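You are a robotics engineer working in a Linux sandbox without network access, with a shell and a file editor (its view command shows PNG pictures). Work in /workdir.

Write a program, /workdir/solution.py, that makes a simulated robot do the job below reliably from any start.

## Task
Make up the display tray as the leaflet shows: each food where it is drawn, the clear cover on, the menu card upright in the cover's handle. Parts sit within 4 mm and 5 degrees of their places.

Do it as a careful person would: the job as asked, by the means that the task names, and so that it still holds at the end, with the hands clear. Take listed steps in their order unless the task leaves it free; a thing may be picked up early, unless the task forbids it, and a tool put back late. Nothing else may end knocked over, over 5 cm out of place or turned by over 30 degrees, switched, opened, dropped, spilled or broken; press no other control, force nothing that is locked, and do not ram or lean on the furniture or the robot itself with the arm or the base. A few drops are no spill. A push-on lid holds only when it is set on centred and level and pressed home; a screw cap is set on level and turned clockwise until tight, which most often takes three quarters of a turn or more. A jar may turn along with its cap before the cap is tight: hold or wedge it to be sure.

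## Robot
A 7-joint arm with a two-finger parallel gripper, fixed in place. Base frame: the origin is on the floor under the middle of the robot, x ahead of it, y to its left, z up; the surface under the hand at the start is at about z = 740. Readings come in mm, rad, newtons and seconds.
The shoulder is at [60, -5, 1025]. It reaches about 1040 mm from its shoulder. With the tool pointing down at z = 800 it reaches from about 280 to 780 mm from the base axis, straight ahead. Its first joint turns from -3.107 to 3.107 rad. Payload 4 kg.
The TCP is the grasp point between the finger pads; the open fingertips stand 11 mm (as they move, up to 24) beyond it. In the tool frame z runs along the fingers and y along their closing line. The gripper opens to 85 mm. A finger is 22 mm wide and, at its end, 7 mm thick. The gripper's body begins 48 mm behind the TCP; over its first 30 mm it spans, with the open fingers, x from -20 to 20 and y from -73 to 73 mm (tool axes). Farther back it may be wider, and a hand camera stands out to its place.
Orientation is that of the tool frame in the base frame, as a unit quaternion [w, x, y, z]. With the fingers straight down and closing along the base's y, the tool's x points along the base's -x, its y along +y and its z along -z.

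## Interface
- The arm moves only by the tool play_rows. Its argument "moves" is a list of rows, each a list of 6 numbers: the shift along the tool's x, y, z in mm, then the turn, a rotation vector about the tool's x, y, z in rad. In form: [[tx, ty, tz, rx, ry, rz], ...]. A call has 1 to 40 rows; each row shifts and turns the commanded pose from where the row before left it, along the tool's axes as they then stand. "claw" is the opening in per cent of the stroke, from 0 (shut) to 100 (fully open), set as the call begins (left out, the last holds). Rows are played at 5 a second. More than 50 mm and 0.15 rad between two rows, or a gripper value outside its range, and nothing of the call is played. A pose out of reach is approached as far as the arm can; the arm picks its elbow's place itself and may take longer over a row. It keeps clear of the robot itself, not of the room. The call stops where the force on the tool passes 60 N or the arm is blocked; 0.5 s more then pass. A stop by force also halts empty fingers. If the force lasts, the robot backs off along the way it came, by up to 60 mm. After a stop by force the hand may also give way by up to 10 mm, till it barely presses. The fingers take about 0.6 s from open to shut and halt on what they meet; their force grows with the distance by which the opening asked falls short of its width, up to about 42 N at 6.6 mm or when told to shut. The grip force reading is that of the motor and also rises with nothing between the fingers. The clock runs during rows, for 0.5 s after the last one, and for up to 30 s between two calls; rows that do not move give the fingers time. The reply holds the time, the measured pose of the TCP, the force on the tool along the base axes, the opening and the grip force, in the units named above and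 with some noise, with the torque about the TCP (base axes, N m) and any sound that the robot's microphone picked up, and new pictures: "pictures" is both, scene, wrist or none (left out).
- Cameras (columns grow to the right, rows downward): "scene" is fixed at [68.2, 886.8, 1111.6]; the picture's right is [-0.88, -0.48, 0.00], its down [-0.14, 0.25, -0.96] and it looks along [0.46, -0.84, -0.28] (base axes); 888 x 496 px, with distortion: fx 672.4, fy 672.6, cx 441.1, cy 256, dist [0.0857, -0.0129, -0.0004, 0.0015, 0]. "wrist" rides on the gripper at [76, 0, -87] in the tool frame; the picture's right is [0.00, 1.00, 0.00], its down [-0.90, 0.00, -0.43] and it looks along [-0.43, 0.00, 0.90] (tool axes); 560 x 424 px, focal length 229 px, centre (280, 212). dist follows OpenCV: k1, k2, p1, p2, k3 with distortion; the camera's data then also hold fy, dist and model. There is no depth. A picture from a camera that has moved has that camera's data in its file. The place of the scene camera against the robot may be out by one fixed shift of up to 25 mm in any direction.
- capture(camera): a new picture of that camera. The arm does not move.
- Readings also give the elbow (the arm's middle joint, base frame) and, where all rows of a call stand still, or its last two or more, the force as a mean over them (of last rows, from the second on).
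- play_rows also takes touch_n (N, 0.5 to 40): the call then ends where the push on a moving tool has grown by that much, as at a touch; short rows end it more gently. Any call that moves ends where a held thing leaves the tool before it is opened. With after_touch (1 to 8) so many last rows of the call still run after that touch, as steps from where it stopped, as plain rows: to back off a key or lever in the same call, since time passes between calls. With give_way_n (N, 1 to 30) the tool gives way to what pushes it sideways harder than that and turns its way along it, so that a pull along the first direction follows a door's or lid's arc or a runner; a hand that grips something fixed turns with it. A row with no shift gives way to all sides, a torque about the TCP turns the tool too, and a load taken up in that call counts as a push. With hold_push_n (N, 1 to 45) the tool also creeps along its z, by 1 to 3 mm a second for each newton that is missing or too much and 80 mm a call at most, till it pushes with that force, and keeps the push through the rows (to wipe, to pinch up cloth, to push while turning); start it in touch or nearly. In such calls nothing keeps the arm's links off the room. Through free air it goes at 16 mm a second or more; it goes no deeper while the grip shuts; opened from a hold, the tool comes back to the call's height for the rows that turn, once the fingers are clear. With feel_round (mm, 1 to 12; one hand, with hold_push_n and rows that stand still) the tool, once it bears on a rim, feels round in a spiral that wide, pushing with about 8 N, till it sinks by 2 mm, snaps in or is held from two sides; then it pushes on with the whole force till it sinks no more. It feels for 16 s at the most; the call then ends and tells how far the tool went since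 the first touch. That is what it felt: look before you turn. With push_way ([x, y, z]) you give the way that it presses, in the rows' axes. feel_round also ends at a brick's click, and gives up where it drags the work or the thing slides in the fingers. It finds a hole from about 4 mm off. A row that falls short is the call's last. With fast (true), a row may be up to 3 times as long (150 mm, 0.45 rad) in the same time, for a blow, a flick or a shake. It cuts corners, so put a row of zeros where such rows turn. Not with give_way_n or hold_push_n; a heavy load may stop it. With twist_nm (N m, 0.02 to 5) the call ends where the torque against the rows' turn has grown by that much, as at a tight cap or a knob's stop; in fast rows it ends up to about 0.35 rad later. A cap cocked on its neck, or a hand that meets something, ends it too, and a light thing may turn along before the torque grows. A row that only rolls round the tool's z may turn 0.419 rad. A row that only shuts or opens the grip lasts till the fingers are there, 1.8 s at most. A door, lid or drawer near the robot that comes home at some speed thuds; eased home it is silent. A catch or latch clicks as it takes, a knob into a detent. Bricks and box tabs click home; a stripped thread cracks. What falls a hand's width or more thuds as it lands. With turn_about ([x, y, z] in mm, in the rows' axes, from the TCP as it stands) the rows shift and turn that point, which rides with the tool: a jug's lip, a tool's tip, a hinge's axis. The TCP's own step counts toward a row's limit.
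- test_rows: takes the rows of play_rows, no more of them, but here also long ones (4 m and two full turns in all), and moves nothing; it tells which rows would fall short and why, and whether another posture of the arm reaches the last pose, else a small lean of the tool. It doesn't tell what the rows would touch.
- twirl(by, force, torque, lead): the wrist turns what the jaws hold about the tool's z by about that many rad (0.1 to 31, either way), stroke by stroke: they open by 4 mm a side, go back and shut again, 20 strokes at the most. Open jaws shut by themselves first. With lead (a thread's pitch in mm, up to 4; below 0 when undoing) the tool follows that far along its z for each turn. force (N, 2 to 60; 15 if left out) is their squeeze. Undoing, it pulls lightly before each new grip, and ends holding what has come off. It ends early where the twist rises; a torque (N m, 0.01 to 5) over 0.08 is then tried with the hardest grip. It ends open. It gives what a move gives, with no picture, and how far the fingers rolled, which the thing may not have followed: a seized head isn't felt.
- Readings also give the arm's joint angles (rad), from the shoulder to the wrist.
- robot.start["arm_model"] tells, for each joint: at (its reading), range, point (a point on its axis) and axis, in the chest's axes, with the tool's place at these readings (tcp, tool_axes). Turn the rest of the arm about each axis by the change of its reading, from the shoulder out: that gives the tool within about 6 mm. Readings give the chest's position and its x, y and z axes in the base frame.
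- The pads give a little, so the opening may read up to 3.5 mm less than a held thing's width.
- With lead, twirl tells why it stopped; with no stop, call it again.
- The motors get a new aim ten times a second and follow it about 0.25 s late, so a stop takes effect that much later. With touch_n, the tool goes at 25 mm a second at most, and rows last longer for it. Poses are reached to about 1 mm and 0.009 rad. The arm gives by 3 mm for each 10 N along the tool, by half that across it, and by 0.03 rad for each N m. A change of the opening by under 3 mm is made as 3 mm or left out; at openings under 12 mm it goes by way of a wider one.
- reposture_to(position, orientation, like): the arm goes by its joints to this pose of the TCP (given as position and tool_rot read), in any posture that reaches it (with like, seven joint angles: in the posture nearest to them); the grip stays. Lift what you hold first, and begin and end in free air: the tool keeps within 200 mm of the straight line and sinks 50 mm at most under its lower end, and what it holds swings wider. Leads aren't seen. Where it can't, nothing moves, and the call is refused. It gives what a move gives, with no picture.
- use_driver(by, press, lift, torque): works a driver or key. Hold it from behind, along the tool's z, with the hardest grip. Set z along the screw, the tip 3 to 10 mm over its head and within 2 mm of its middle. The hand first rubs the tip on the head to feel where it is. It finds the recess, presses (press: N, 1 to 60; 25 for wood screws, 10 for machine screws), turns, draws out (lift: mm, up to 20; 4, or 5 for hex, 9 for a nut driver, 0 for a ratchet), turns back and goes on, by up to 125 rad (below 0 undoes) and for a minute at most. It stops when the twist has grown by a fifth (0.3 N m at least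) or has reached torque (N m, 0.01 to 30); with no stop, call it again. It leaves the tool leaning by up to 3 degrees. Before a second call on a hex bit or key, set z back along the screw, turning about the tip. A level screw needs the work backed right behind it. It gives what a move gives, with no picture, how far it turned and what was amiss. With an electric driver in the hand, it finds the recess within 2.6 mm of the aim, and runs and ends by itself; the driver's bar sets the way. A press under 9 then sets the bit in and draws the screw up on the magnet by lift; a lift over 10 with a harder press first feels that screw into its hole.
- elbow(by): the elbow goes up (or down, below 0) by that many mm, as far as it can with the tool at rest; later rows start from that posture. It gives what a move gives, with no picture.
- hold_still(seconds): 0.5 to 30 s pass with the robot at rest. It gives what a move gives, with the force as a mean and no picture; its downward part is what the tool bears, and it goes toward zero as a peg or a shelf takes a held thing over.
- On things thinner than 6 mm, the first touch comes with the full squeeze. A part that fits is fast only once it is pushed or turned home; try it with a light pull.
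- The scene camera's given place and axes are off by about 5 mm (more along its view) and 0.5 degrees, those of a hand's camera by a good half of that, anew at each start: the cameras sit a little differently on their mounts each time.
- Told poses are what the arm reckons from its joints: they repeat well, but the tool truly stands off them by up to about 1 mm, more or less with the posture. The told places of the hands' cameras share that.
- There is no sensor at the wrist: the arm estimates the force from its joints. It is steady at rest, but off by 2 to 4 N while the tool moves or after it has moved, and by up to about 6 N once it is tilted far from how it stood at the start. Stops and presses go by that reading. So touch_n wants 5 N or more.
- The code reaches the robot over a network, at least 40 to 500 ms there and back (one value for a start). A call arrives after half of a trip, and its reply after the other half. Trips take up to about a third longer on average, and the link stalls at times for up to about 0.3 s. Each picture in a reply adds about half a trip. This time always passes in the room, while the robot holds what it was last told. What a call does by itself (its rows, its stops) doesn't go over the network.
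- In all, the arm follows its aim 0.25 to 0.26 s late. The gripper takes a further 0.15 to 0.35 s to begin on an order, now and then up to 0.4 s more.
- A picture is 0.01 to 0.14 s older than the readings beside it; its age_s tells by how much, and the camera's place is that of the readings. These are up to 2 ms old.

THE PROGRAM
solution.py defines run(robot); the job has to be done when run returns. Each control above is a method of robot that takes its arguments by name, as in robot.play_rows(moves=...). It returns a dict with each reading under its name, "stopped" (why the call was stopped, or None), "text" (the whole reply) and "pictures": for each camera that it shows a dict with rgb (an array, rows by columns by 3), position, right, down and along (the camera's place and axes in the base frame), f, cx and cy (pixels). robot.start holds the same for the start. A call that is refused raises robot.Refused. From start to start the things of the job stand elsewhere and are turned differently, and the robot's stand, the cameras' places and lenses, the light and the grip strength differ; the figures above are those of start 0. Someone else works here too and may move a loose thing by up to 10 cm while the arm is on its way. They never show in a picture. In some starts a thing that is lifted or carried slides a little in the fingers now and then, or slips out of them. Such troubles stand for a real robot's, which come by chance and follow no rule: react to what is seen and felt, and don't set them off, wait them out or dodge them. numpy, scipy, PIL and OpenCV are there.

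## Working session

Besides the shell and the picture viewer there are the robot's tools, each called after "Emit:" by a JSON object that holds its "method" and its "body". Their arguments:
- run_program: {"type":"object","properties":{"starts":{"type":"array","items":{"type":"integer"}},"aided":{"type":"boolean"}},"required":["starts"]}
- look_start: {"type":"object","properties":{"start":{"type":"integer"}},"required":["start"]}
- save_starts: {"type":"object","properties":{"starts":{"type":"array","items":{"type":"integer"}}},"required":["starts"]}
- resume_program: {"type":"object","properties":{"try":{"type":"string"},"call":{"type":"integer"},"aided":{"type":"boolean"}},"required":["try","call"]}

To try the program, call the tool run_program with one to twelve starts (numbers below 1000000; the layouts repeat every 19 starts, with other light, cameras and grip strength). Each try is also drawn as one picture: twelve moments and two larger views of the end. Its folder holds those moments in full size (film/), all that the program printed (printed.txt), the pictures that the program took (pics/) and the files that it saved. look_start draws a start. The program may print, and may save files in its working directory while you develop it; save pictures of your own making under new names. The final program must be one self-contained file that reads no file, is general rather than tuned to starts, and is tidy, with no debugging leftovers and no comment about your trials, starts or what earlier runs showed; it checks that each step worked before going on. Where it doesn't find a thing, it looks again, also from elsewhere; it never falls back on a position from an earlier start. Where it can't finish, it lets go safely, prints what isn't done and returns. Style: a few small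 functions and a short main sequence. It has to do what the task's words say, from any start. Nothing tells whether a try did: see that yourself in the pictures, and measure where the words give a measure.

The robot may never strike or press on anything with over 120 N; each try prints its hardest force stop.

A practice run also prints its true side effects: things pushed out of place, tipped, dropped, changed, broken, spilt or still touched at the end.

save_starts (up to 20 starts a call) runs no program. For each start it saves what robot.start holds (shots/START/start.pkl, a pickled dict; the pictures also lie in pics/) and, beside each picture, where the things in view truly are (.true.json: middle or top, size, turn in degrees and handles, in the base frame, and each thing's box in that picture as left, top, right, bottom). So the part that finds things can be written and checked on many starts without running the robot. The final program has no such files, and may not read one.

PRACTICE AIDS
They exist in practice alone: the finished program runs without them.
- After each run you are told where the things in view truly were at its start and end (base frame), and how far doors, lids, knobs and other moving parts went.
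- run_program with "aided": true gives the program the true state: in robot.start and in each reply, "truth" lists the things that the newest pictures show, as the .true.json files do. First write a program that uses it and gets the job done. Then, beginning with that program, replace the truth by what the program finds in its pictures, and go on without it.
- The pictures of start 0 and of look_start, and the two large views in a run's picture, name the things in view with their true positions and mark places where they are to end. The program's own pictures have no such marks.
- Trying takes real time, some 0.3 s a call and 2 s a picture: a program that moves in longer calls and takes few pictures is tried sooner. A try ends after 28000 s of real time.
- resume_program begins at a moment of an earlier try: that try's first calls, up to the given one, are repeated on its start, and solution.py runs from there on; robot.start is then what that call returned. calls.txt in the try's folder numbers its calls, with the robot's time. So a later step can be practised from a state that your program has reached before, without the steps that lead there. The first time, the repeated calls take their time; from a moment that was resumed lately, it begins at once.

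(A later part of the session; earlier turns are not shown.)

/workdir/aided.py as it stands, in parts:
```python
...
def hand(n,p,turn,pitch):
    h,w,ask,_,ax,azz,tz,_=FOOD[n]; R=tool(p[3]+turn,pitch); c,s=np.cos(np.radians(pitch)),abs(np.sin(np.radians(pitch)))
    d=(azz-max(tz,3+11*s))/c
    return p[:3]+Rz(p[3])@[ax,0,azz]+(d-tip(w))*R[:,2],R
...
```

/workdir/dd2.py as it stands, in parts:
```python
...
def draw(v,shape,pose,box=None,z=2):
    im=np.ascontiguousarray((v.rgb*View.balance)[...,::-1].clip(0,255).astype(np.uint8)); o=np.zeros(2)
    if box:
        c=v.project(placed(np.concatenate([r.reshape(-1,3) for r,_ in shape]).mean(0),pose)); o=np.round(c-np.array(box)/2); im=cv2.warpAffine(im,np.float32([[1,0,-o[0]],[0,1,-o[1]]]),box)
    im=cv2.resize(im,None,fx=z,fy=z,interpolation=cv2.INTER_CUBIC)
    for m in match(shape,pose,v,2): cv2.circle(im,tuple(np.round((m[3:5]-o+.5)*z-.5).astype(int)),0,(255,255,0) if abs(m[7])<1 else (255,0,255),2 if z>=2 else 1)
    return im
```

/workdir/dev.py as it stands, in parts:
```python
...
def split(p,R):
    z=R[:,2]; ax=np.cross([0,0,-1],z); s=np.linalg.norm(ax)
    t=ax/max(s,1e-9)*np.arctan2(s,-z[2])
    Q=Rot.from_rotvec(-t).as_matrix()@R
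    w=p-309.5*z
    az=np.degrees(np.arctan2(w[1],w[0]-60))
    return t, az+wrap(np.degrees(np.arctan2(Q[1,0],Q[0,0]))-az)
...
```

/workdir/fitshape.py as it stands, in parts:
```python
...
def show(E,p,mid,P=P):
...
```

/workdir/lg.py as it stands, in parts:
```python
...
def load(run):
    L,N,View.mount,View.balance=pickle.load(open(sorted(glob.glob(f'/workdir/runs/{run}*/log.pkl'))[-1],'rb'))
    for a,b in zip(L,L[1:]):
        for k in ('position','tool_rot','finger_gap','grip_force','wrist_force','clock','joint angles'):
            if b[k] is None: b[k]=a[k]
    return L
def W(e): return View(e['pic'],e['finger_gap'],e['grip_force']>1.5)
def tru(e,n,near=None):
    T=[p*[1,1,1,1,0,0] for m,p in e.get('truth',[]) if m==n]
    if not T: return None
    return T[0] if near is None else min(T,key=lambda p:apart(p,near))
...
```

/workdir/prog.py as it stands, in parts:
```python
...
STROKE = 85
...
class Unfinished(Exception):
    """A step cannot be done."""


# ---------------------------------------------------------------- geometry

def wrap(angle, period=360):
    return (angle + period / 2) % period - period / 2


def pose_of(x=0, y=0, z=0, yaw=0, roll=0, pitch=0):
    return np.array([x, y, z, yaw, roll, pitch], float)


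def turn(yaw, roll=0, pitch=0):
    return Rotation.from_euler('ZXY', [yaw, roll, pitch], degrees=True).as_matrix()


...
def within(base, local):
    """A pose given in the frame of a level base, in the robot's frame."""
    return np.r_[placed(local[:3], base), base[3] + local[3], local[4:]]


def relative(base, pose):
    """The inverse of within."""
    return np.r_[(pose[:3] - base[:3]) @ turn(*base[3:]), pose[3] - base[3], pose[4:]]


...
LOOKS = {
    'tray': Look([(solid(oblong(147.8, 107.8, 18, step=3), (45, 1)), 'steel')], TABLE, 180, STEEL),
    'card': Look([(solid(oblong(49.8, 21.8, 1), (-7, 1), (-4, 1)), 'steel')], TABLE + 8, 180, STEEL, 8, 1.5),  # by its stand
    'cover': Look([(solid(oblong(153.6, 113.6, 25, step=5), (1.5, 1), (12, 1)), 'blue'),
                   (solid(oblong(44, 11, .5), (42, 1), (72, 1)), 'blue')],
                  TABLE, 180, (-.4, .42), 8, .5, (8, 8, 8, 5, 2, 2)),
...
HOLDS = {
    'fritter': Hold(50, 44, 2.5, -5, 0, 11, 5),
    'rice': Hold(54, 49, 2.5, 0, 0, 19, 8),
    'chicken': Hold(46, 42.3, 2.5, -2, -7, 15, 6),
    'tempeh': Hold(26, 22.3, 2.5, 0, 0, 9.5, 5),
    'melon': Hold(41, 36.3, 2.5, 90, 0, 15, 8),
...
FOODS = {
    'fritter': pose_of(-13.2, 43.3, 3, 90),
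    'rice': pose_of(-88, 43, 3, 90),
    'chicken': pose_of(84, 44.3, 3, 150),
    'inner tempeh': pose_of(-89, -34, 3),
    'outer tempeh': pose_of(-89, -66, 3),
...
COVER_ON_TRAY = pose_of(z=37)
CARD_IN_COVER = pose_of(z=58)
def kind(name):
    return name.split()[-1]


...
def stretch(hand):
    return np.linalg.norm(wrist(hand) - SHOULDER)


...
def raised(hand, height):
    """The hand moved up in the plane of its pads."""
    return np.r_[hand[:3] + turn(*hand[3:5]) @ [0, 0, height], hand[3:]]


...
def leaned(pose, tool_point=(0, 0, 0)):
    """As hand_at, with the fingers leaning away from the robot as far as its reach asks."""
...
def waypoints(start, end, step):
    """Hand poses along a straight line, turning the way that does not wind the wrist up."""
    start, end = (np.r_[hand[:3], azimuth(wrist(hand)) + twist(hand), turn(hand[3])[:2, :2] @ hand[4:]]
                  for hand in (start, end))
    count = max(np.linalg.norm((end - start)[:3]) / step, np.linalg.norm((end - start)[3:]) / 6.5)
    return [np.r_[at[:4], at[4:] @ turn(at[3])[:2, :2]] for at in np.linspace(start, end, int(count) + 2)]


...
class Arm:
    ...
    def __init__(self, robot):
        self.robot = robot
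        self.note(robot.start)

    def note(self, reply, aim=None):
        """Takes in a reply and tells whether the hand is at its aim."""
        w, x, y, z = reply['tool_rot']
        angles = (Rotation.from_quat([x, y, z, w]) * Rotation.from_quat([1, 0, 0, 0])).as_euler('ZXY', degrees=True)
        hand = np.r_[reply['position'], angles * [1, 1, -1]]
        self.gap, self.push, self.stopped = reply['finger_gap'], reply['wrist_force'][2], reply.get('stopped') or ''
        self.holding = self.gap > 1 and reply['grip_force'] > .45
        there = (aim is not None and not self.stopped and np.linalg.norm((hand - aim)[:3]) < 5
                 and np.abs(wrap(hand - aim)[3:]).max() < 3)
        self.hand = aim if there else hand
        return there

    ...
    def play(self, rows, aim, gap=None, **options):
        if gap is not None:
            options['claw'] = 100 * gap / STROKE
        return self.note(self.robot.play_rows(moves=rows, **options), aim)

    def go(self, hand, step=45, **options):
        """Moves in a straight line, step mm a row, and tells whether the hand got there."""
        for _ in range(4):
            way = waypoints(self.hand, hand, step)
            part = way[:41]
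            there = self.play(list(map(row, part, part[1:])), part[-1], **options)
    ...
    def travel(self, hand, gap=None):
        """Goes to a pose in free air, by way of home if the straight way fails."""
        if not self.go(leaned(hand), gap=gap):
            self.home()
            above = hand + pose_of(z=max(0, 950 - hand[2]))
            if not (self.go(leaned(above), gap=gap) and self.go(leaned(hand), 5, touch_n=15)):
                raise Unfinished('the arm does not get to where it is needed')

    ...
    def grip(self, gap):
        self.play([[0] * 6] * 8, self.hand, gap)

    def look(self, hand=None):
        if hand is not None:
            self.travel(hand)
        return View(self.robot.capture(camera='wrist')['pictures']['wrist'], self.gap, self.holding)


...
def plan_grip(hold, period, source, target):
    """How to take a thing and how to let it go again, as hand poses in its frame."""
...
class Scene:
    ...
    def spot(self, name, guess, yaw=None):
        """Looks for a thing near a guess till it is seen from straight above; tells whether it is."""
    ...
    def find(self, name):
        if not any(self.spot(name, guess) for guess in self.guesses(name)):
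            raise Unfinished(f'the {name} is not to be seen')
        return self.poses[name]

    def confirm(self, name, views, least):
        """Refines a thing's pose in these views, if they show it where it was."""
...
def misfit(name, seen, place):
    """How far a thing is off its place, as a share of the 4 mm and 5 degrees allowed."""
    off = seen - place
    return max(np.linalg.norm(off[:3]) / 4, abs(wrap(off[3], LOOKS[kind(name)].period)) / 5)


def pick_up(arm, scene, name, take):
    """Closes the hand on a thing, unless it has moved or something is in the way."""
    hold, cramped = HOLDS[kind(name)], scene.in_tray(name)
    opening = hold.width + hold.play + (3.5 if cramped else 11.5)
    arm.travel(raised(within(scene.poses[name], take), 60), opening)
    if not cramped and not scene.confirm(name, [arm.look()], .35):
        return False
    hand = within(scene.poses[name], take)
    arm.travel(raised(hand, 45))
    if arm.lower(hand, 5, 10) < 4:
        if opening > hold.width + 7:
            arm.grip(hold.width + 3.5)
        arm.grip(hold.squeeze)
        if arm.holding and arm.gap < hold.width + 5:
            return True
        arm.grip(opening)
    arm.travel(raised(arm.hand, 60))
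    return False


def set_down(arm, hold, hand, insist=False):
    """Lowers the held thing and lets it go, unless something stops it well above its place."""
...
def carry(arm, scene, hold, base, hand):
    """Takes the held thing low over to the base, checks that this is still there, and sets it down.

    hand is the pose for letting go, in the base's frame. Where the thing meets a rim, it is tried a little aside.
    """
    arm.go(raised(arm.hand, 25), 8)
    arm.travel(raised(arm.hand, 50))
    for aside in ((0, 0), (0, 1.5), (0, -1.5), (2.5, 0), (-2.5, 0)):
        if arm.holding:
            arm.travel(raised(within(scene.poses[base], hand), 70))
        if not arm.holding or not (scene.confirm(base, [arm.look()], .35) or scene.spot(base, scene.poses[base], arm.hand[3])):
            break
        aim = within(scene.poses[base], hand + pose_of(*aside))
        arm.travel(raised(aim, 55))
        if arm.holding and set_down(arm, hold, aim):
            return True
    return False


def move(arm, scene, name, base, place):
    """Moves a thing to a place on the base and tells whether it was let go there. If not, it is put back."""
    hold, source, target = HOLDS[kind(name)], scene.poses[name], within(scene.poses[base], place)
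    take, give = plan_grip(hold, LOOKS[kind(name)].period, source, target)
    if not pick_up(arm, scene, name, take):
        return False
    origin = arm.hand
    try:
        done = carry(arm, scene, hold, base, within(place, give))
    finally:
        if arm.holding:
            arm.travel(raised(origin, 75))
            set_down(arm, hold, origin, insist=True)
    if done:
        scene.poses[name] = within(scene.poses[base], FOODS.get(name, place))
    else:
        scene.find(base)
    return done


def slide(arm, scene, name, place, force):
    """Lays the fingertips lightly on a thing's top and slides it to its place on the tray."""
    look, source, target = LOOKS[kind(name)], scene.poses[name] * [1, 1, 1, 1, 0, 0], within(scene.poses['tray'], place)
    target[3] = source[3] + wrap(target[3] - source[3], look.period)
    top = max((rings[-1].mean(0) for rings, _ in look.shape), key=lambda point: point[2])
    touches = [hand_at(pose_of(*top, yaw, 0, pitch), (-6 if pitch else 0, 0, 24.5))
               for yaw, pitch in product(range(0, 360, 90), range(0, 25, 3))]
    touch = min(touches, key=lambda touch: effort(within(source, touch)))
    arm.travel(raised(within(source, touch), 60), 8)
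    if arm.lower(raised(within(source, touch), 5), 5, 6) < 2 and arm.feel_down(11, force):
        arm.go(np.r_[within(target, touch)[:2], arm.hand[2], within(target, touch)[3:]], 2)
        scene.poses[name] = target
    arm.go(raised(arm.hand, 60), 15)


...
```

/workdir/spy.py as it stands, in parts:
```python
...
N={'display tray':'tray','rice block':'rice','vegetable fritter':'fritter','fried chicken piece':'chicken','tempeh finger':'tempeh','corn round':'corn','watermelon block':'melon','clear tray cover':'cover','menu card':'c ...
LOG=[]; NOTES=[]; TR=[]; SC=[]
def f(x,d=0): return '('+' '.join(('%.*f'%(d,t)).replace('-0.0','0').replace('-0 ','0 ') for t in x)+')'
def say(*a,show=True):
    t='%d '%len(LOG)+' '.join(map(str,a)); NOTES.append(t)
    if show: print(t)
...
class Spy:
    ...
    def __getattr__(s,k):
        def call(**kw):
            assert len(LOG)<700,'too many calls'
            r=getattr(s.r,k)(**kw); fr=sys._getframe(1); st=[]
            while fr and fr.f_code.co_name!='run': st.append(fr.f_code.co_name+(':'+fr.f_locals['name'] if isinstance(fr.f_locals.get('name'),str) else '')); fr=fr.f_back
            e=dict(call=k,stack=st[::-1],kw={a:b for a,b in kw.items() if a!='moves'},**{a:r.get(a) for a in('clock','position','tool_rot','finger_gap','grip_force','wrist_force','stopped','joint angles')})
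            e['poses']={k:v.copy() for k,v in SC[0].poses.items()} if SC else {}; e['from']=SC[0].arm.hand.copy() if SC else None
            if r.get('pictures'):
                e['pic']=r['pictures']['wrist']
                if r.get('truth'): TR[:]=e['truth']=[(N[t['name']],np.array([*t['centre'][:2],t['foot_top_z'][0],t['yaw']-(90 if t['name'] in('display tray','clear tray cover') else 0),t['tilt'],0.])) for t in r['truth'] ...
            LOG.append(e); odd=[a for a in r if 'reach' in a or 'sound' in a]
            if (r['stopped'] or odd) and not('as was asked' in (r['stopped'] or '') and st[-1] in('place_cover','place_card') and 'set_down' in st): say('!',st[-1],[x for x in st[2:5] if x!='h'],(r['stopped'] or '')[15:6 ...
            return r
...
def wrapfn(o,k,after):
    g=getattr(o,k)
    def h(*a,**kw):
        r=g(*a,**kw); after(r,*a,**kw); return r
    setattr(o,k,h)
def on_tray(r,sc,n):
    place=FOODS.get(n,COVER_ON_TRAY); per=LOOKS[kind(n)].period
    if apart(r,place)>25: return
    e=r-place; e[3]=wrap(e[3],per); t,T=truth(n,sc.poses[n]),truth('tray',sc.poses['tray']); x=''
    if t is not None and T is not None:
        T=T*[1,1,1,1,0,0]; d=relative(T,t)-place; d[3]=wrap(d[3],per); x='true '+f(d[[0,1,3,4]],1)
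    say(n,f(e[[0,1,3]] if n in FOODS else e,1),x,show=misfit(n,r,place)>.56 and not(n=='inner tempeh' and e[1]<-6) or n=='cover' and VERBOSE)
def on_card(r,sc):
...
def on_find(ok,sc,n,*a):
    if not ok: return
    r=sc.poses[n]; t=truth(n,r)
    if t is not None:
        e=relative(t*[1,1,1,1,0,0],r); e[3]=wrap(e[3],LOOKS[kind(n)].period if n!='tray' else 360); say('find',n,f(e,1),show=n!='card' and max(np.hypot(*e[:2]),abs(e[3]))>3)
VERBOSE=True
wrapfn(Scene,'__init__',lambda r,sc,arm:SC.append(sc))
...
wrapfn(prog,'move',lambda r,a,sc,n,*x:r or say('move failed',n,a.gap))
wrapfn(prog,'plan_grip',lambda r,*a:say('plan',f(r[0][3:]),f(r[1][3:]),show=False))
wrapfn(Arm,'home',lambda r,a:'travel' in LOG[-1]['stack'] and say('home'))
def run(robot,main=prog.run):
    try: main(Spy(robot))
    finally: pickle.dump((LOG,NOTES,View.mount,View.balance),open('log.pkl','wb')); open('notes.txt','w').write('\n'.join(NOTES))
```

```bash
cd /workdir && python - <<'E'
s=open('prog.py').read()
def rep(a,b):
    global s
    assert s.count(a)==1,(s.count(a),a)
    s=s.replace(a,b)
rep("turn(hand[3])[:2, :2] @ hand[4:]]","hand[4:] @ turn(hand[3])[:2, :2]]")
rep("np.r_[at[:4], at[4:] @ turn(at[3])[:2, :2]]","np.r_[at[:4], turn(at[3])[:2, :2] @ at[4:]]")
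rep('''    """A step cannot be done."""
''','''    """A step cannot be done."""


class Slipped(Exception):
    """The held thing has left the fingers."""
''')
rep("        self.robot = robot\n","        self.robot, self.asked, self.holding = robot, STROKE, False\n")
rep("        self.holding = self.gap > 1 and reply['grip_force'] > .45\n","        self.pinching = self.gap > 1 and (reply['grip_force'] > .45 or self.gap > self.asked + 1.5)\n")
rep("np.linalg.norm((hand - aim)[:3]) < 5","np.linalg.norm((hand - aim)[:3]) < 8")
rep('''        if gap is not None:
            options['claw'] = 100 * gap / STROKE
        return self.note(self.robot.play_rows(moves=rows, **options), aim)
''','''        if gap is not None:
            self.asked, self.holding, options['claw'] = gap, False, 100 * gap / STROKE
        there = self.note(self.robot.play_rows(moves=rows, **options), aim)
        if self.holding and not self.pinching:
            self.note(self.robot.hold_still(seconds=1), self.hand)
            if not self.pinching:
                raise Slipped
        return there
''')
rep('''        if arm.holding and arm.gap < hold.width + 5:
            return True
''','''        arm.holding = arm.pinching and arm.gap < hold.width + 5
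        if arm.holding:
            return True
''')
a=s.index("    for aside in ("); b=s.index("def slide(")
s=s[:a]+'''    for aside in ((0, 0), (0, 1.5), (0, -1.5), (2.5, 0), (-2.5, 0)):
        arm.travel(raised(within(scene.poses[base], hand), 70))
        if not (scene.confirm(base, [arm.look()], .35) or scene.spot(base, scene.poses[base], arm.hand[3])):
            break
        aim = within(scene.poses[base], hand + pose_of(*aside))
        arm.travel(raised(aim, 55))
        if set_down(arm, hold, aim):
            return True
    return False


def move(arm, scene, name, base, place):
    """Moves a thing to a place on the base and tells whether it was let go there. If not, it is put back."""
    hold, source, target = HOLDS[kind(name)], scene.poses[name], within(scene.poses[base], place)
    take, give = plan_grip(hold, LOOKS[kind(name)].period, source, target)
    if not pick_up(arm, scene, name, take):
        return False
    origin = arm.hand
    try:
        if carry(arm, scene, hold, base, within(place, give)):
            scene.poses[name] = within(scene.poses[base], FOODS.get(name, place))
            return True
        arm.travel(raised(origin, 75))
        set_down(arm, hold, origin, insist=True)
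    except Slipped:
        scene.poses[name] = pose_of(*arm.hand[:2], *source[2:4])
        arm.grip(hold.width + hold.play)
        arm.travel(raised(arm.hand, 60))
    scene.find(base)
    return False


'''+s[b:]
open('prog.py','w').write(s)
E
python - <<'E'
import sys; sys.path.insert(0,'/workdir')
from prog import *
a=leaned(pose_of(790,200,850,-150)); b=leaned(pose_of(790,230,850,100))
print(a,b,[round(stretch(h)) for h in waypoints(a,b,45)], waypoints(a,b,45)[0],waypoints(a,b,45)[-1])
E
cd /workdir; python - <<'E'
s=open('spy.py').read()
s=s.replace("if (r['stopped'] or odd) and not('as was asked' in (r['stopped'] or '') and st[-1] in('place_cover','place_card') and 'set_down' in st):","if (r['stopped'] or odd) and not('changed by as much' in (r['stopped'] or '') and 'set_down' in st):")
s=s.replace("show=n!='card' and max(np.hypot(*e[:2]),abs(e[3]))>3","show=n!='card' and max(np.hypot(*e[:2])-1.5,abs(e[3]),t[4],abs(e[2]))>3")
s=s.replace("say('find',n,f(e,1),","say('find',n,f(e[:4],1),'tilt %.0f'%t[4] if t[4]>2 else '',")
s=s.replace("wrapfn(prog,'plan_grip'","wrapfn(prog,'set_down',lambda r,a,h,hand,**k:r or say('blocked'))\nwrapfn(prog,'plan_grip'")
s=s.replace("show=misfit(n,r,place)>.56 and not(n=='inner tempeh' and e[1]<-6) or n=='cover' and VERBOSE","show=(misfit(n,r,place)>.7 or bool(x) and max(np.hypot(*(d-e)[:2]),abs(wrap(d[3]-e[3],per))/1.25)>2) and not(n=='inner tempeh' and e[1]<-6) or n=='cover' and VERBOSE")
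s=s.replace("""    finally: pickle""","""    finally:
        try: verdict(robot)
        except Exception as x: print('no verdict',repr(x))
        pickle""")
s=s.replace("def run(robot,","""def verdict(robot):
    sc=SC[0]; T=None
    seen={}
    for e in LOG[::-1]+[None]:
        if e is None: break
    R=robot.capture(camera='wrist').get('truth',[])+robot.capture(camera='scene').get('truth',[])
    A=[(N[t['name']],np.array([*t['centre'][:2],t['foot_top_z'][0],t['yaw']-(90 if t['name'] in('display tray','clear tray cover') else 0),t['tilt'],0.])) for t in R]
    T=[p for m,p in A if m=='tray'][0]*[1,1,0,1,0,0]+[0,0,740,0,0,0]; out=[]; worst=0
    for n,place in dict(FOODS,cover=COVER_ON_TRAY,card=COVER_ON_TRAY+CARD_IN_COVER).items():
        c=[relative(T,p)-place for m,p in A if m==kind(n)]
        if not c: out.append(n+' ?'); continue
        d=min(c,key=lambda d:np.hypot(*d[:2])); a=abs(wrap(d[3],LOOKS[kind(n)].period)); r=np.linalg.norm(d[:3])
        out.append('%s %.1f/%.0f%s'%(n[:3],r,a,'/t%.0f'%d[4] if d[4]>1 else '')); worst=max(worst,r/4,a/5,d[4]/5)
    say('END %.2f:'%worst,', '.join(out))
def run(robot,""")
open('spy.py','w').write(s)
E
sed -i 's/^VERBOSE=True/VERBOSE=False/' spy.py; python -c "import spy"
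```

```text
[ 790.          200.          850.         -150.            2.02715835
   -7.73890361] [790.         230.         850.         100.          -9.91472183
   1.30318496] [726, 726, 726, 726, 726, 726, 725, 725, 725, 725, 725, 725, 725, 725, 725, 725, 725, 725, 725, 725, 724, 724, 724, 724, 724, 724, 724, 724, 724, 724, 724, 724, 724, 724, 724, 724, 724, 724, 723, 723] [ 790.          200.          850.         -150.            2.02715835
   -7.73890361] [790.         230.         850.         100.          -9.91472183
   1.30318496]
```

Emit:
{"method": "run_program", "body": {"starts": [42,36,43,44,45,46,47,48], "aided": true}}

```text
start 42: the program ran to its end; ended at 493 s after 263 calls; force stops 0; side effects: none; picture: runs/034_start42/film.png
truly, at the start (base frame, mm): display tray middle [511.0, -93.0, 763.0], turned 73.0 degrees; rice block middle [551.0, 345.0, 763.0], turned 22.0 degrees; vegetable fritter middle [585.0, 271.0, 755.0], turned -48.0 degrees; fried chicken piece middle [612.0, 194.0, 759.0], turned 29.0 degrees; tempeh finger middle [447.0, 323.0, 753.0], turned 20.0 degrees; tempeh finger middle [470.0, 274.0, 753.0], turned 25.0 degrees; corn round middle [492.0, 214.0, 761.0], turned -68.0 degrees; watermelon block middle [522.0, 148.0, 757.0], turned -72.0 degrees; clear tray cover middle [589.0, -445.0, 776.0], turned -28.0 degrees; menu card middle [770.0, 27.0, 778.0], turned -97.0 degrees; portion pan middle [533.0, 253.0, 746.0], turned -68.0 degrees
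truly, at the end (base frame, mm): display tray middle [513.0, -93.0, 763.0], turned 73.0 degrees; rice block middle [443.0, -27.0, 762.0], turned 73.0 degrees; vegetable fritter middle [514.0, -48.0, 754.0], turned 73.0 degrees; fried chicken piece middle [606.0, -76.0, 758.0], turned 132.0 degrees; tempeh finger middle [417.0, -99.0, 753.0], turned -18.0 degrees; tempeh finger middle [408.0, -131.0, 753.0], turned -17.0 degrees; corn round middle [496.0, -143.0, 760.0], turned -83.0 degrees; watermelon block middle [583.0, -167.0, 756.0], turned 163.0 degrees; clear tray cover middle [513.0, -93.0, 813.0], turned 72.0 degrees; menu card middle [512.0, -93.0, 865.0], turned 162.0 degrees; portion pan middle [533.0, 253.0, 746.0], turned -68.0 degrees; card stand middle [771.0, 26.0, 751.0], turned -7.0 degrees
150 outer tempeh (-1.4 -3.3 0.5) true (-1.0 -2.3 0.0 0.0)
260 card None true (-1.0 -0.3 0.0 0.0)
Not done: the card is not in the handle.
261 END 0.61: fri 1.0/0, ric 1.8/0, chi 0.9/1, inn 1.1/1, out 1.1/0, mel 0.8/0, cor 2.4/2, cov 0.0/1, car 1.0/1

start 36: the program ran to its end; ended at 582 s after 269 calls; force stops 0; side effects: none; picture: runs/034_start36/film.png
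truly, at the start (base frame, mm): display tray middle [709.0, -117.0, 763.0], turned -12.0 degrees; rice block middle [709.0, 298.0, 763.0], turned -16.0 degrees; vegetable fritter middle [690.0, 218.0, 755.0], turned -86.0 degrees; fried chicken piece middle [664.0, 141.0, 759.0], turned -9.0 degrees; tempeh finger middle [615.0, 346.0, 753.0], turned -18.0 degrees; tempeh finger middle [602.0, 293.0, 753.0], turned -13.0 degrees; corn round middle [582.0, 232.0, 761.0], turned -106.0 degrees; watermelon block middle [564.0, 162.0, 757.0], turned -110.0 degrees; clear tray cover middle [575.0, -507.0, 776.0], turned 54.0 degrees; menu card middle [872.0, 202.0, 778.0], turned -88.0 degrees
truly, at the end (base frame, mm): display tray middle [709.0, -118.0, 763.0], turned -13.0 degrees; rice block middle [769.0, -42.0, 762.0], turned -13.0 degrees; vegetable fritter middle [753.0, -116.0, 754.0], turned -12.0 degrees; fried chicken piece middle [734.0, -210.0, 758.0], turned 48.0 degrees; tempeh finger middle [665.0, -19.0, 753.0], turned 77.0 degrees; tempeh finger middle [694.0, -24.0, 753.0], turned 77.0 degrees; corn round middle [660.0, -108.0, 760.0], turned -114.0 degrees; watermelon block middle [641.0, -194.0, 756.0], turned 77.0 degrees; clear tray cover middle [710.0, -118.0, 813.0], turned -13.0 degrees; menu card middle [711.0, -118.0, 865.0], turned -103.0 degrees; leaflet middle [995.0, -193.0, 873.0], turned -88.0 degrees
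49 ! place_food:rice ['carry', 'move:rice'] 4: the held thing left the tool; the commande [] (710 298 796) 48.6
54 move failed rice 57.0
63 ! place_food:rice ['carry', 'move:rice'] 4: the held thing left the tool; the commande [] (711 297 798) 49.6
68 move failed rice 56.3
266 card (0.1 1.4 0.3) true (-0.2 1.0 0.0 2.0)
The tray is made up.
267 END 0.65: fri 1.6/1, ric 1.7/0, chi 0.8/1, inn 1.9/0, out 2.6/0, mel 1.9/0, cor 1.6/2, cov 1.0/0, car 2.0/0/t2

start 43: the program ran to its end; ended at 544 s after 255 calls; force stops 0; side effects: none; picture: runs/034_start43/film.png
truly, at the start (base frame, mm): display tray middle [579.0, 43.0, 763.0], turned -86.0 degrees; rice block middle [624.0, 433.0, 763.0], turned -14.0 degrees; vegetable fritter middle [608.0, 353.0, 755.0], turned -84.0 degrees; fried chicken piece middle [585.0, 275.0, 759.0], turned -7.0 degrees; tempeh finger middle [528.0, 477.0, 753.0], turned -16.0 degrees; tempeh finger middle [517.0, 424.0, 753.0], turned -11.0 degrees; corn round middle [500.0, 362.0, 761.0], turned -104.0 degrees; watermelon block middle [485.0, 292.0, 757.0], turned -108.0 degrees; clear tray cover middle [484.0, -294.0, 776.0], turned 111.0 degrees; menu card middle [734.0, 353.0, 778.0], turned -99.0 degrees
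truly, at the end (base frame, mm): display tray middle [578.0, 43.0, 763.0], turned -86.0 degrees; rice block middle [669.0, 7.0, 762.0], turned -86.0 degrees; vegetable fritter middle [594.0, 1.0, 754.0], turned -87.0 degrees; fried chicken piece middle [499.0, -6.0, 758.0], turned -25.0 degrees; tempeh finger middle [663.0, 82.0, 753.0], turned 3.0 degrees; tempeh finger middle [661.0, 114.0, 753.0], turned 4.0 degrees; corn round middle [575.0, 93.0, 760.0], turned -111.0 degrees; watermelon block middle [488.0, 87.0, 756.0], turned 4.0 degrees; clear tray cover middle [577.0, 44.0, 813.0], turned 94.0 degrees; menu card middle [575.0, 44.0, 865.0], turned -176.0 degrees; portion pan middle [555.0, 369.0, 746.0], turned -104.0 degrees; card stand middle [737.0, 353.0, 751.0], turned -9.0 degrees; leaflet middle [883.0, -24.0, 873.0], turned -84.0 degrees
252 card (1.2 -1.3 0.3) true (-2.0 0.1 0.0 1.0)
The tray is made up.
253 END 0.79: fri 0.3/1, ric 0.8/0, chi 2.0/1, inn 1.8/1, out 1.6/0, mel 2.4/0, cor 1.0/1, cov 1.4/0, car 3.2/0

start 44: the program ran to its end; ended at 532 s after 270 calls; force stops 0; side effects: none; picture: runs/034_start44/film.png
truly, at the start (base frame, mm): display tray middle [655.0, 158.0, 763.0], turned -94.0 degrees; rice block middle [591.0, 548.0, 763.0], turned 16.0 degrees; vegetable fritter middle [617.0, 471.0, 755.0], turned -54.0 degrees; fried chicken piece middle [635.0, 392.0, 759.0], turned 23.0 degrees; tempeh finger middle [485.0, 539.0, 753.0], turned 14.0 degrees; tempeh finger middle [502.0, 487.0, 753.0], turned 19.0 degrees; corn round middle [518.0, 425.0, 761.0], turned -74.0 degrees; watermelon block middle [540.0, 357.0, 757.0], turned -78.0 degrees; clear tray cover middle [682.0, -291.0,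 776.0], turned -73.0 degrees; menu card middle [759.0, 345.0, 778.0], turned -98.0 degrees; portion pan middle [563.0, 459.0, 746.0], turned -74.0 degrees
truly, at the end (base frame, mm): display tray middle [658.0, 160.0, 763.0], turned -94.0 degrees; rice block middle [743.0, 112.0, 762.0], turned 86.0 degrees; vegetable fritter middle [667.0, 116.0, 754.0], turned -94.0 degrees; fried chicken piece middle [572.0, 122.0, 758.0], turned -31.0 degrees; tempeh finger middle [752.0, 218.0, 753.0], turned -6.0 degrees; tempeh finger middle [749.0, 187.0, 753.0], turned -4.0 degrees; corn round middle [662.0, 210.0, 760.0], turned -94.0 degrees; watermelon block middle [574.0, 215.0, 756.0], turned -4.0 degrees; clear tray cover middle [657.0, 161.0, 813.0], turned -94.0 degrees; menu card middle [656.0, 162.0, 865.0], turned 176.0 degrees; card stand middle [764.0, 342.0, 751.0], turned -7.0 degrees; portion pan middle [563.0, 459.0, 746.0], turned -74.0 degrees; leaflet middle [929.0, 90.0, 873.0], turned -90.0 degrees
42 fritter (-2.7 -1.0 0.3) true (-1.8 -1.2 0.0 0.0)
156 outer tempeh (-1.8 4.6 -3.4) true (-2.0 5.5 -4.0 0.0)
267 card (0.7 -1.4 0.2) true (1.1 -0.9 0.0 1.0)
The tray is made up.
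268 END 0.71: fri 1.2/0, ric 1.1/0, chi 0.9/3, inn 0.7/0, out 1.7/2, mel 2.4/0, cor 1.0/0, cov 1.4/0, car 2.8/0

start 45: the program ran to its end; ended at 541 s after 273 calls; force stops 0; side effects: none; picture: runs/034_start45/film.png
truly, at the start (base frame, mm): display tray middle [681.0, -112.0, 763.0], turned -176.0 degrees; rice block middle [622.0, 304.0, 763.0], turned 7.0 degrees; vegetable fritter middle [635.0, 223.0, 755.0], turned -63.0 degrees; fried chicken piece middle [641.0, 142.0, 759.0], turned 14.0 degrees; tempeh finger middle [516.0, 311.0, 753.0], turned 5.0 degrees; tempeh finger middle [525.0, 257.0, 753.0], turned 10.0 degrees; corn round middle [531.0, 194.0, 761.0], turned -83.0 degrees; watermelon block middle [542.0, 122.0, 757.0], turned -87.0 degrees; clear tray cover middle [569.0, -470.0, 776.0], turned 93.0 degrees; menu card middle [750.0, 177.0, 778.0], turned -105.0 degrees; portion pan middle [580.0, 220.0, 746.0], turned -83.0 degrees; card stand middle [751.0, 176.0, 751.0], turned -15.0 degrees
truly, at the end (base frame, mm): display tray middle [683.0, -111.0, 763.0], turned -176.0 degrees; rice block middle [646.0, -201.0, 762.0], turned 4.0 degrees; vegetable fritter middle [640.0, -127.0, 754.0], turned -177.0 degrees; fried chicken piece middle [634.0, -30.0, 758.0], turned -116.0 degrees; tempeh finger middle [722.0, -198.0, 753.0], turned -87.0 degrees; tempeh finger middle [755.0, -194.0, 753.0], turned -86.0 degrees; corn round middle [733.0, -107.0, 760.0], turned -100.0 degrees; watermelon block middle [727.0, -19.0, 756.0], turned -86.0 degrees; clear tray cover middle [683.0, -110.0, 813.0], turned 4.0 degrees; menu card middle [684.0, -109.0, 865.0], turned -86.0 degrees; leaflet middle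 [919.0, -214.0, 873.0], turned -88.0 degrees; card stand middle [753.0, 176.0, 751.0], turned -15.0 degrees; portion pan middle [580.0, 220.0, 746.0], turned -83.0 degrees
132 outer tempeh (3.4 1.5 -0.6) true (3.3 1.8 -1.0 0.0)
220 cover (3.0 -3.1 0.5 -0.1 0.0 0) true (2.9 -2.2 0.0 0.0)
270 card (1.3 -1.9 0.4) true (-0.9 1.1 0 2.0)
The tray is made up.
271 END 0.56: fri 0.8/1, ric 0.8/0, chi 1.1/0, inn 1.3/1, out 1.2/0, mel 0.7/0, cor 1.0/1, cov 1.0/0, car 2.2/0/t2

start 46: the program ran to its end; ended at 510 s after 280 calls; force stops 0; side effects: none; picture: runs/034_start46/film.png
truly, at the start (base frame, mm): display tray middle [540.0, 45.0, 763.0], turned 68.0 degrees; rice block middle [585.0, 510.0, 763.0], turned 2.0 degrees; vegetable fritter middle [592.0, 429.0, 755.0], turned -68.0 degrees; fried chicken piece middle [591.0, 347.0, 759.0], turned 9.0 degrees; tempeh finger middle [480.0, 526.0, 753.0], turned 0.0 degrees; tempeh finger middle [484.0, 472.0, 753.0], turned 5.0 degrees; corn round middle [485.0, 408.0, 761.0], turned -88.0 degrees; watermelon block middle [490.0, 336.0, 757.0], turned -92.0 degrees; clear tray cover middle [650.0, -312.0, 776.0], turned 80.0 degrees; menu card middle [704.0, 389.0, 778.0], turned -116.0 degrees; portion pan middle [536.0, 430.0, 746.0], turned -88.0 degrees; card stand middle [705.0, 389.0, 751.0], turned -26.0 degrees
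truly, at the end (base frame, mm): display tray middle [541.0, 44.0, 763.0], turned 67.0 degrees; rice block middle [477.0, 117.0, 762.0], turned 68.0 degrees; vegetable fritter middle [547.0, 89.0, 754.0], turned 68.0 degrees; fried chicken piece middle [637.0, 54.0, 758.0], turned 128.0 degrees; tempeh finger middle [446.0, 48.0, 753.0], turned -23.0 degrees; tempeh finger middle [433.0, 20.0, 753.0], turned -23.0 degrees; corn round middle [521.0, -3.0, 760.0], turned -87.0 degrees; watermelon block middle [604.0, -36.0, 756.0], turned 157.0 degrees; clear tray cover middle [541.0, 46.0, 813.0], turned 67.0 degrees; menu card middle [541.0, 48.0, 865.0], turned 157.0 degrees; portion pan middle [536.0, 430.0, 746.0], turned -88.0 degrees; card stand middle [705.0, 389.0, 751.0], turned -26.0 degrees; leaflet middle [897.0, 61.0, 873.0], turned -91.0 degrees
162 melon (1.9 2.6 -0.3) true (1.7 3.7 0.0 0.0)
206 find rice (1.3 1.7 0.0 -3.3) 
206 rice (-0.3 -0.8 -4.2) true (0.6 -0.8 0.0 0.0)
253 cover (0.3 0.9 0.0 -0.1 0.1 0) true (-1.2 2.8 0.0 0.0)
277 card None true (-0.8 1.8 0.0 5.0)
Not done: the card is not in the handle.
278 END 1.00: fri 1.2/1, ric 1.0/1, chi 2.5/1, inn 0.6/0, out 2.0/0, mel 2.0/0, cor 0.1/0, cov 2.0/0, car 4.0/0/t5

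start 47: the program ran to its end; ended at 535 s after 245 calls; force stops 0; side effects: none; picture: runs/034_start47/film.png
truly, at the start (base frame, mm): display tray middle [625.0, -114.0, 763.0], turned 91.0 degrees; rice block middle [567.0, 266.0, 763.0], turned 0.0 degrees; vegetable fritter middle [572.0, 185.0, 755.0], turned -70.0 degrees; fried chicken piece middle [568.0, 103.0, 759.0], turned 7.0 degrees; tempeh finger middle [463.0, 285.0, 753.0], turned -2.0 degrees; tempeh finger middle [466.0, 231.0, 753.0], turned 3.0 degrees; corn round middle [464.0, 167.0, 761.0], turned -90.0 degrees; watermelon block middle [467.0, 95.0, 757.0], turned -94.0 degrees; clear tray cover middle [560.0, -478.0, 776.0], turned 39.0 degrees; menu card middle [706.0, 165.0, 778.0], turned -87.0 degrees; portion pan middle [516.0, 188.0, 746.0], turned -90.0 degrees; card stand middle [707.0, 165.0, 751.0], turned 3.0 degrees
truly, at the end (base frame, mm): display tray middle [625.0, -114.0, 763.0], turned 91.0 degrees; rice block middle [536.0, -74.0, 762.0], turned -89.0 degrees; vegetable fritter middle [611.0, -71.0, 754.0], turned 91.0 degrees; fried chicken piece middle [707.0, -68.0, 758.0], turned 152.0 degrees; tempeh finger middle [538.0, -151.0, 753.0], turned 1.0 degrees; tempeh finger middle [540.0, -182.0, 753.0], turned 1.0 degrees; corn round middle [626.0, -166.0, 760.0], turned -90.0 degrees; watermelon block middle [716.0, -162.0, 756.0], turned -178.0 degrees; clear tray cover middle [625.0, -115.0, 813.0], turned 91.0 degrees; menu card middle [626.0, -115.0, 865.0], turned -178.0 degrees; portion pan middle [516.0, 188.0, 746.0], turned -90.0 degrees; card stand middle [707.0, 165.0, 751.0], turned 3.0 degrees; leaflet middle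 [916.0, -91.0, 873.0], turned -90.0 degrees
242 card (1.0 -1.5 0.1) true (1.0 0 0.0 1.0)
The tray is made up.
243 END 0.72: fri 0.1/0, ric 1.5/0, chi 1.2/1, inn 2.0/0, out 2.9/0, mel 1.8/1, cor 1.0/1, cov 1.0/0, car 1.4/1

start 48: the program ran to its end; ended at 484 s after 248 calls; force stops 0; side effects: none; picture: runs/034_start48/film.png
truly, at the start (base frame, mm): display tray middle [682.0, -83.0, 763.0], turned 176.0 degrees; rice block middle [648.0, 379.0, 763.0], turned 12.0 degrees; vegetable fritter middle [669.0, 300.0, 755.0], turned -58.0 degrees; fried chicken piece middle [682.0, 220.0, 759.0], turned 19.0 degrees; tempeh finger middle [542.0, 377.0, 753.0], turned 10.0 degrees; tempeh finger middle [556.0, 324.0, 753.0], turned 15.0 degrees; corn round middle [567.0, 261.0, 761.0], turned -78.0 degrees; watermelon block middle [585.0, 191.0, 757.0], turned -82.0 degrees; clear tray cover middle [575.0, -455.0, 776.0], turned -149.0 degrees; menu card middle [790.0, 249.0, 778.0], turned -90.0 degrees
truly, at the end (base frame, mm): display tray middle [683.0, -83.0, 763.0], turned 176.0 degrees; rice block middle [636.0, -167.0, 762.0], turned -5.0 degrees; vegetable fritter middle [639.0, -92.0, 754.0], turned 176.0 degrees; fried chicken piece middle [646.0, 4.0, 758.0], turned -123.0 degrees; tempeh finger middle [741.0, -176.0, 753.0], turned 87.0 degrees; tempeh finger middle [710.0, -174.0, 753.0], turned 85.0 degrees; corn round middle [732.0, -87.0, 760.0], turned -81.0 degrees; watermelon block middle [739.0, 2.0, 756.0], turned -94.0 degrees; clear tray cover middle [683.0, -81.0, 813.0], turned 176.0 degrees; menu card middle [681.0, -82.0, 865.0], turned -94.0 degrees; leaflet middle [972.0, -75.0, 873.0], turned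 -91.0 degrees; card stand middle [793.0, 249.0, 751.0], turned 0.0 degrees; portion pan middle [614.0, 292.0, 746.0], turned -78.0 degrees
167 melon (-0.6 -1.3 -0.4) true (-0.3 1.1 0.0 0.0)
245 card (-1.4 2.4 0.1) true (-1.1 1.9 0 3.0)
The tray is made up.
246 END 0.60: fri 1.2/0, ric 2.2/1, chi 1.3/1, inn 0.7/1, out 1.7/1, mel 1.1/0, cor 1.9/0, cov 2.0/0, car 2.2/0/t3
```

```bash
cd /workdir && cat > t14.py <<'E'
from lg import *
import sys
ims=[]
for run in sys.argv[1:]:
    L=load(run); idx=[i for i,e in enumerate(L) if 'pic' in e and e['stack'][-2:]==['find_card_on_cover','look']][:2]
    for i in idx:
        e=L[i]; v=W(e); cov=e['poses']['cover']; c=within(cov*[1,1,1,1,0,0],CARD_IN_COVER)
        ims.append(draw(v,CARD_HEADINGS,c,(160,130),2.5 if 0 else 3))
cv2.imwrite('v/show.png',np.vstack([np.hstack((ims+[ims[0]*0]*4)[j:j+4]) for j in range(0,len(ims),4)]))
E
python t14.py 034_start42 034_start46 034_start45 034_start47
```

```text
(no output)
```

View /workdir/v/show.png

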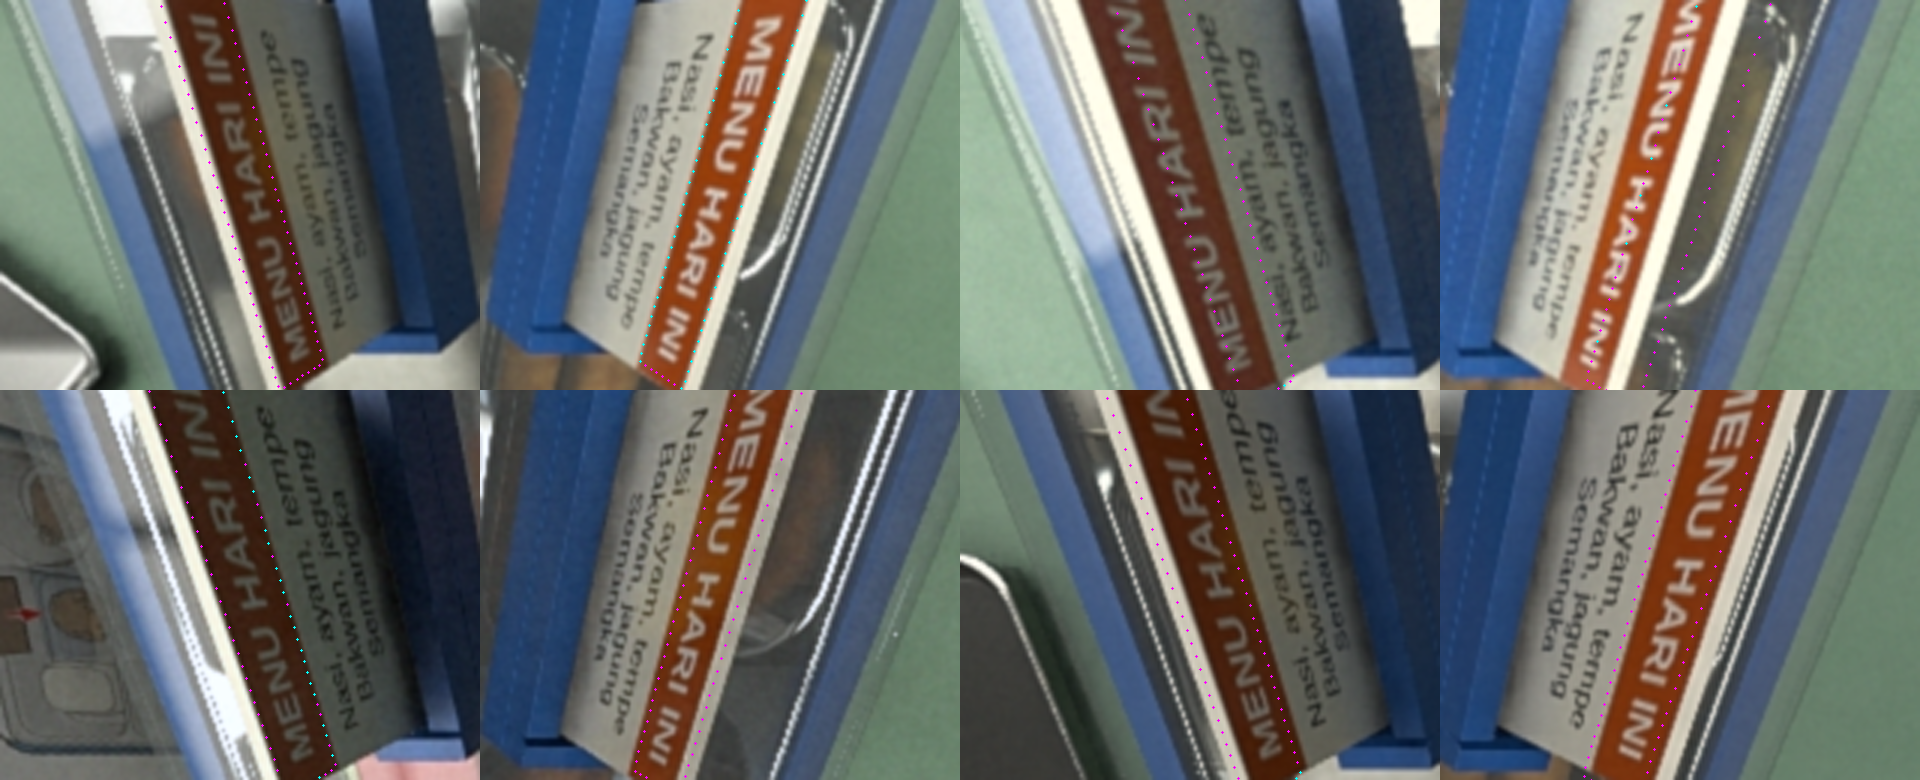

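```bash
cd /workdir && cat > t15.py <<'E'
from lg import *
import sys
for p in sorted(glob.glob('runs/027*/log.pkl')+glob.glob('runs/03[3-9]*/log.pkl')):
    run=p.split('/')[1]; L=load(run); idx=[i for i,e in enumerate(L) if 'pic' in e and e['stack'][-2:]==['find_card_on_cover','look']]
    for a,b in zip(idx[::2],idx[1::2]):
        views=[W(L[a]),W(L[b])]; tc=tru(L[a],'cover'); tk=[p for m,p in L[a]['truth'] if m=='card'][0]
        look=LOOKS['cover']; cs=[fit(look.shape,tc,[v],look.slack) for v in views]; cov,sh=fit(look.shape,tc,views,look.slack)
        starts=[within(cov,CARD_IN_COVER+pose_of(y=y,z=z)) for y,z in product((-5,0,5),(0,6,12))]
        R=[]
        for s in starts:
            c,s0=fit(CARD_HEADINGS,s,views,(5,5,5,3,0,0)); R.append((min(fit(CARD_HEADINGS,c,[v],(1,1,0,1,0,0),(3,2))[1] for v in views),s0,c))
        s1,s0,c=max(R,key=lambda r:r[0])
        print(run,'cov %.2f'%sh,(cs[0][0]-cs[1][0])[:3],'card %.2f %.2f'%(s1,s0),(relative(cov,c)-CARD_IN_COVER)[:4],'true',(relative(tc,tk)-CARD_IN_COVER)[[0,1,4]])
E
python t15.py
```

```text
027_start20 cov 0.74 [-0.65 -0.67 -0.82] card 0.77 0.70 [-1.45  3.09  0.25  0.68] true [-1.03  0.96  4.  ]
027_start20 cov 0.75 [-0.2  -0.17 -0.75] card 0.78 0.72 [-1.3   2.31  0.12  0.12] true [-1.03  0.96  2.  ]
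027_start21 cov 0.75 [ 0.17 -0.36  1.19] card 0.78 0.85 [-0.09  0.51  0.11 -0.19] true [-1.02  0.98  0.  ]
027_start25 cov 0.73 [ 0.67 -1.09 -0.46] card 0.53 0.50 [ 0.55 -1.97  0.46  0.19] true [ 1.07 -0.93  2.  ]
027_start33 cov 0.71 [ 0.21 -0.74 -0.98] card 0.49 0.50 [-0.28  2.99 -0.27 -0.  ] true [-0.42  1.96  5.  ]
027_start33 cov 0.73 [-0.06 -0.38 -0.87] card 0.83 0.80 [-0.22 -2.41  0.13 -0.13] true [ 0.21 -0.98  2.  ]
027_start36 cov 0.74 [-0.63  0.13  0.5 ] card 0.50 0.50 [-1.13 -4.55 -0.1   0.06] true [-1.5 -2.4  5. ]
027_start36 cov 0.74 [-0.4   0.56  0.57] card 0.50 0.50 [-1.09 -4.53 -0.01  0.1 ] true [-1.5 -2.4  5. ]
027_start36 cov 0.75 [-0.31  0.36  0.09] card 0.47 0.53 [-1.05  0.74  0.51 -0.17] true [-1.2   0.75  1.  ]
033_start22 cov 0.74 [-0.12 -0.76 -0.53] card 0.60 0.64 [ 1.62 -0.02  0.24 -0.35] true [1.99 0.17 0.  ]
033_start36 cov 0.73 [-0.56  0.26  1.3 ] card 0.60 0.55 [-0.63  2.18  0.06 -0.17] true [-0.22  0.97  2.  ]
033_start40 cov 0.74 [ 0.03 -0.48  0.24] card 0.81 0.81 [0.82 0.   0.12 0.05] true [ 1. -0.  0.]
034_start36 cov 0.73 [-0.04  0.22  0.27] card 0.57 0.52 [ 0.06  1.33  0.31 -0.13] true [-0.22  0.97  2.  ]
034_start42 cov 0.73 [ 0.23 -1.17  0.12] card 0.52 0.39 [-1.43  0.06  0.17 -0.  ] true [-0.95 -0.31  0.  ]
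034_start43 cov 0.75 [ 0.59 -0.52  0.05] card 0.60 0.45 [-1.25  1.34  0.27  0.07] true [-2.    0.14  1.  ]
034_start44 cov 0.72 [-0.31 -0.52 -0.38] card 0.45 0.72 [ 0.65 -1.38  0.22  0.09] true [ 1.07 -0.93  1.  ]
034_start45 cov 0.74 [-0.16 -0.36 -0.75] card 0.44 0.44 [-1.24  1.91  0.3   0.06] true [-0.93  1.07  2.  ]
034_start46 cov 0.65 [-1.45 -0.32 -2.74] card 0.33 0.18 [ 0.12  3.26 -0.03 -0.07] true [-0.78  1.84  5.  ]
034_start47 cov 0.77 [ 0.34 -0.19 -0.09] card 0.79 0.70 [ 1.04 -1.47  0.15  0.12] true [ 1.   -0.02  1.  ]
034_start48 cov 0.72 [-0.07  0.52  0.08] card 0.73 0.79 [-1.32  2.37  0.05  0.16] true [-1.14  1.93  3.  ]
```

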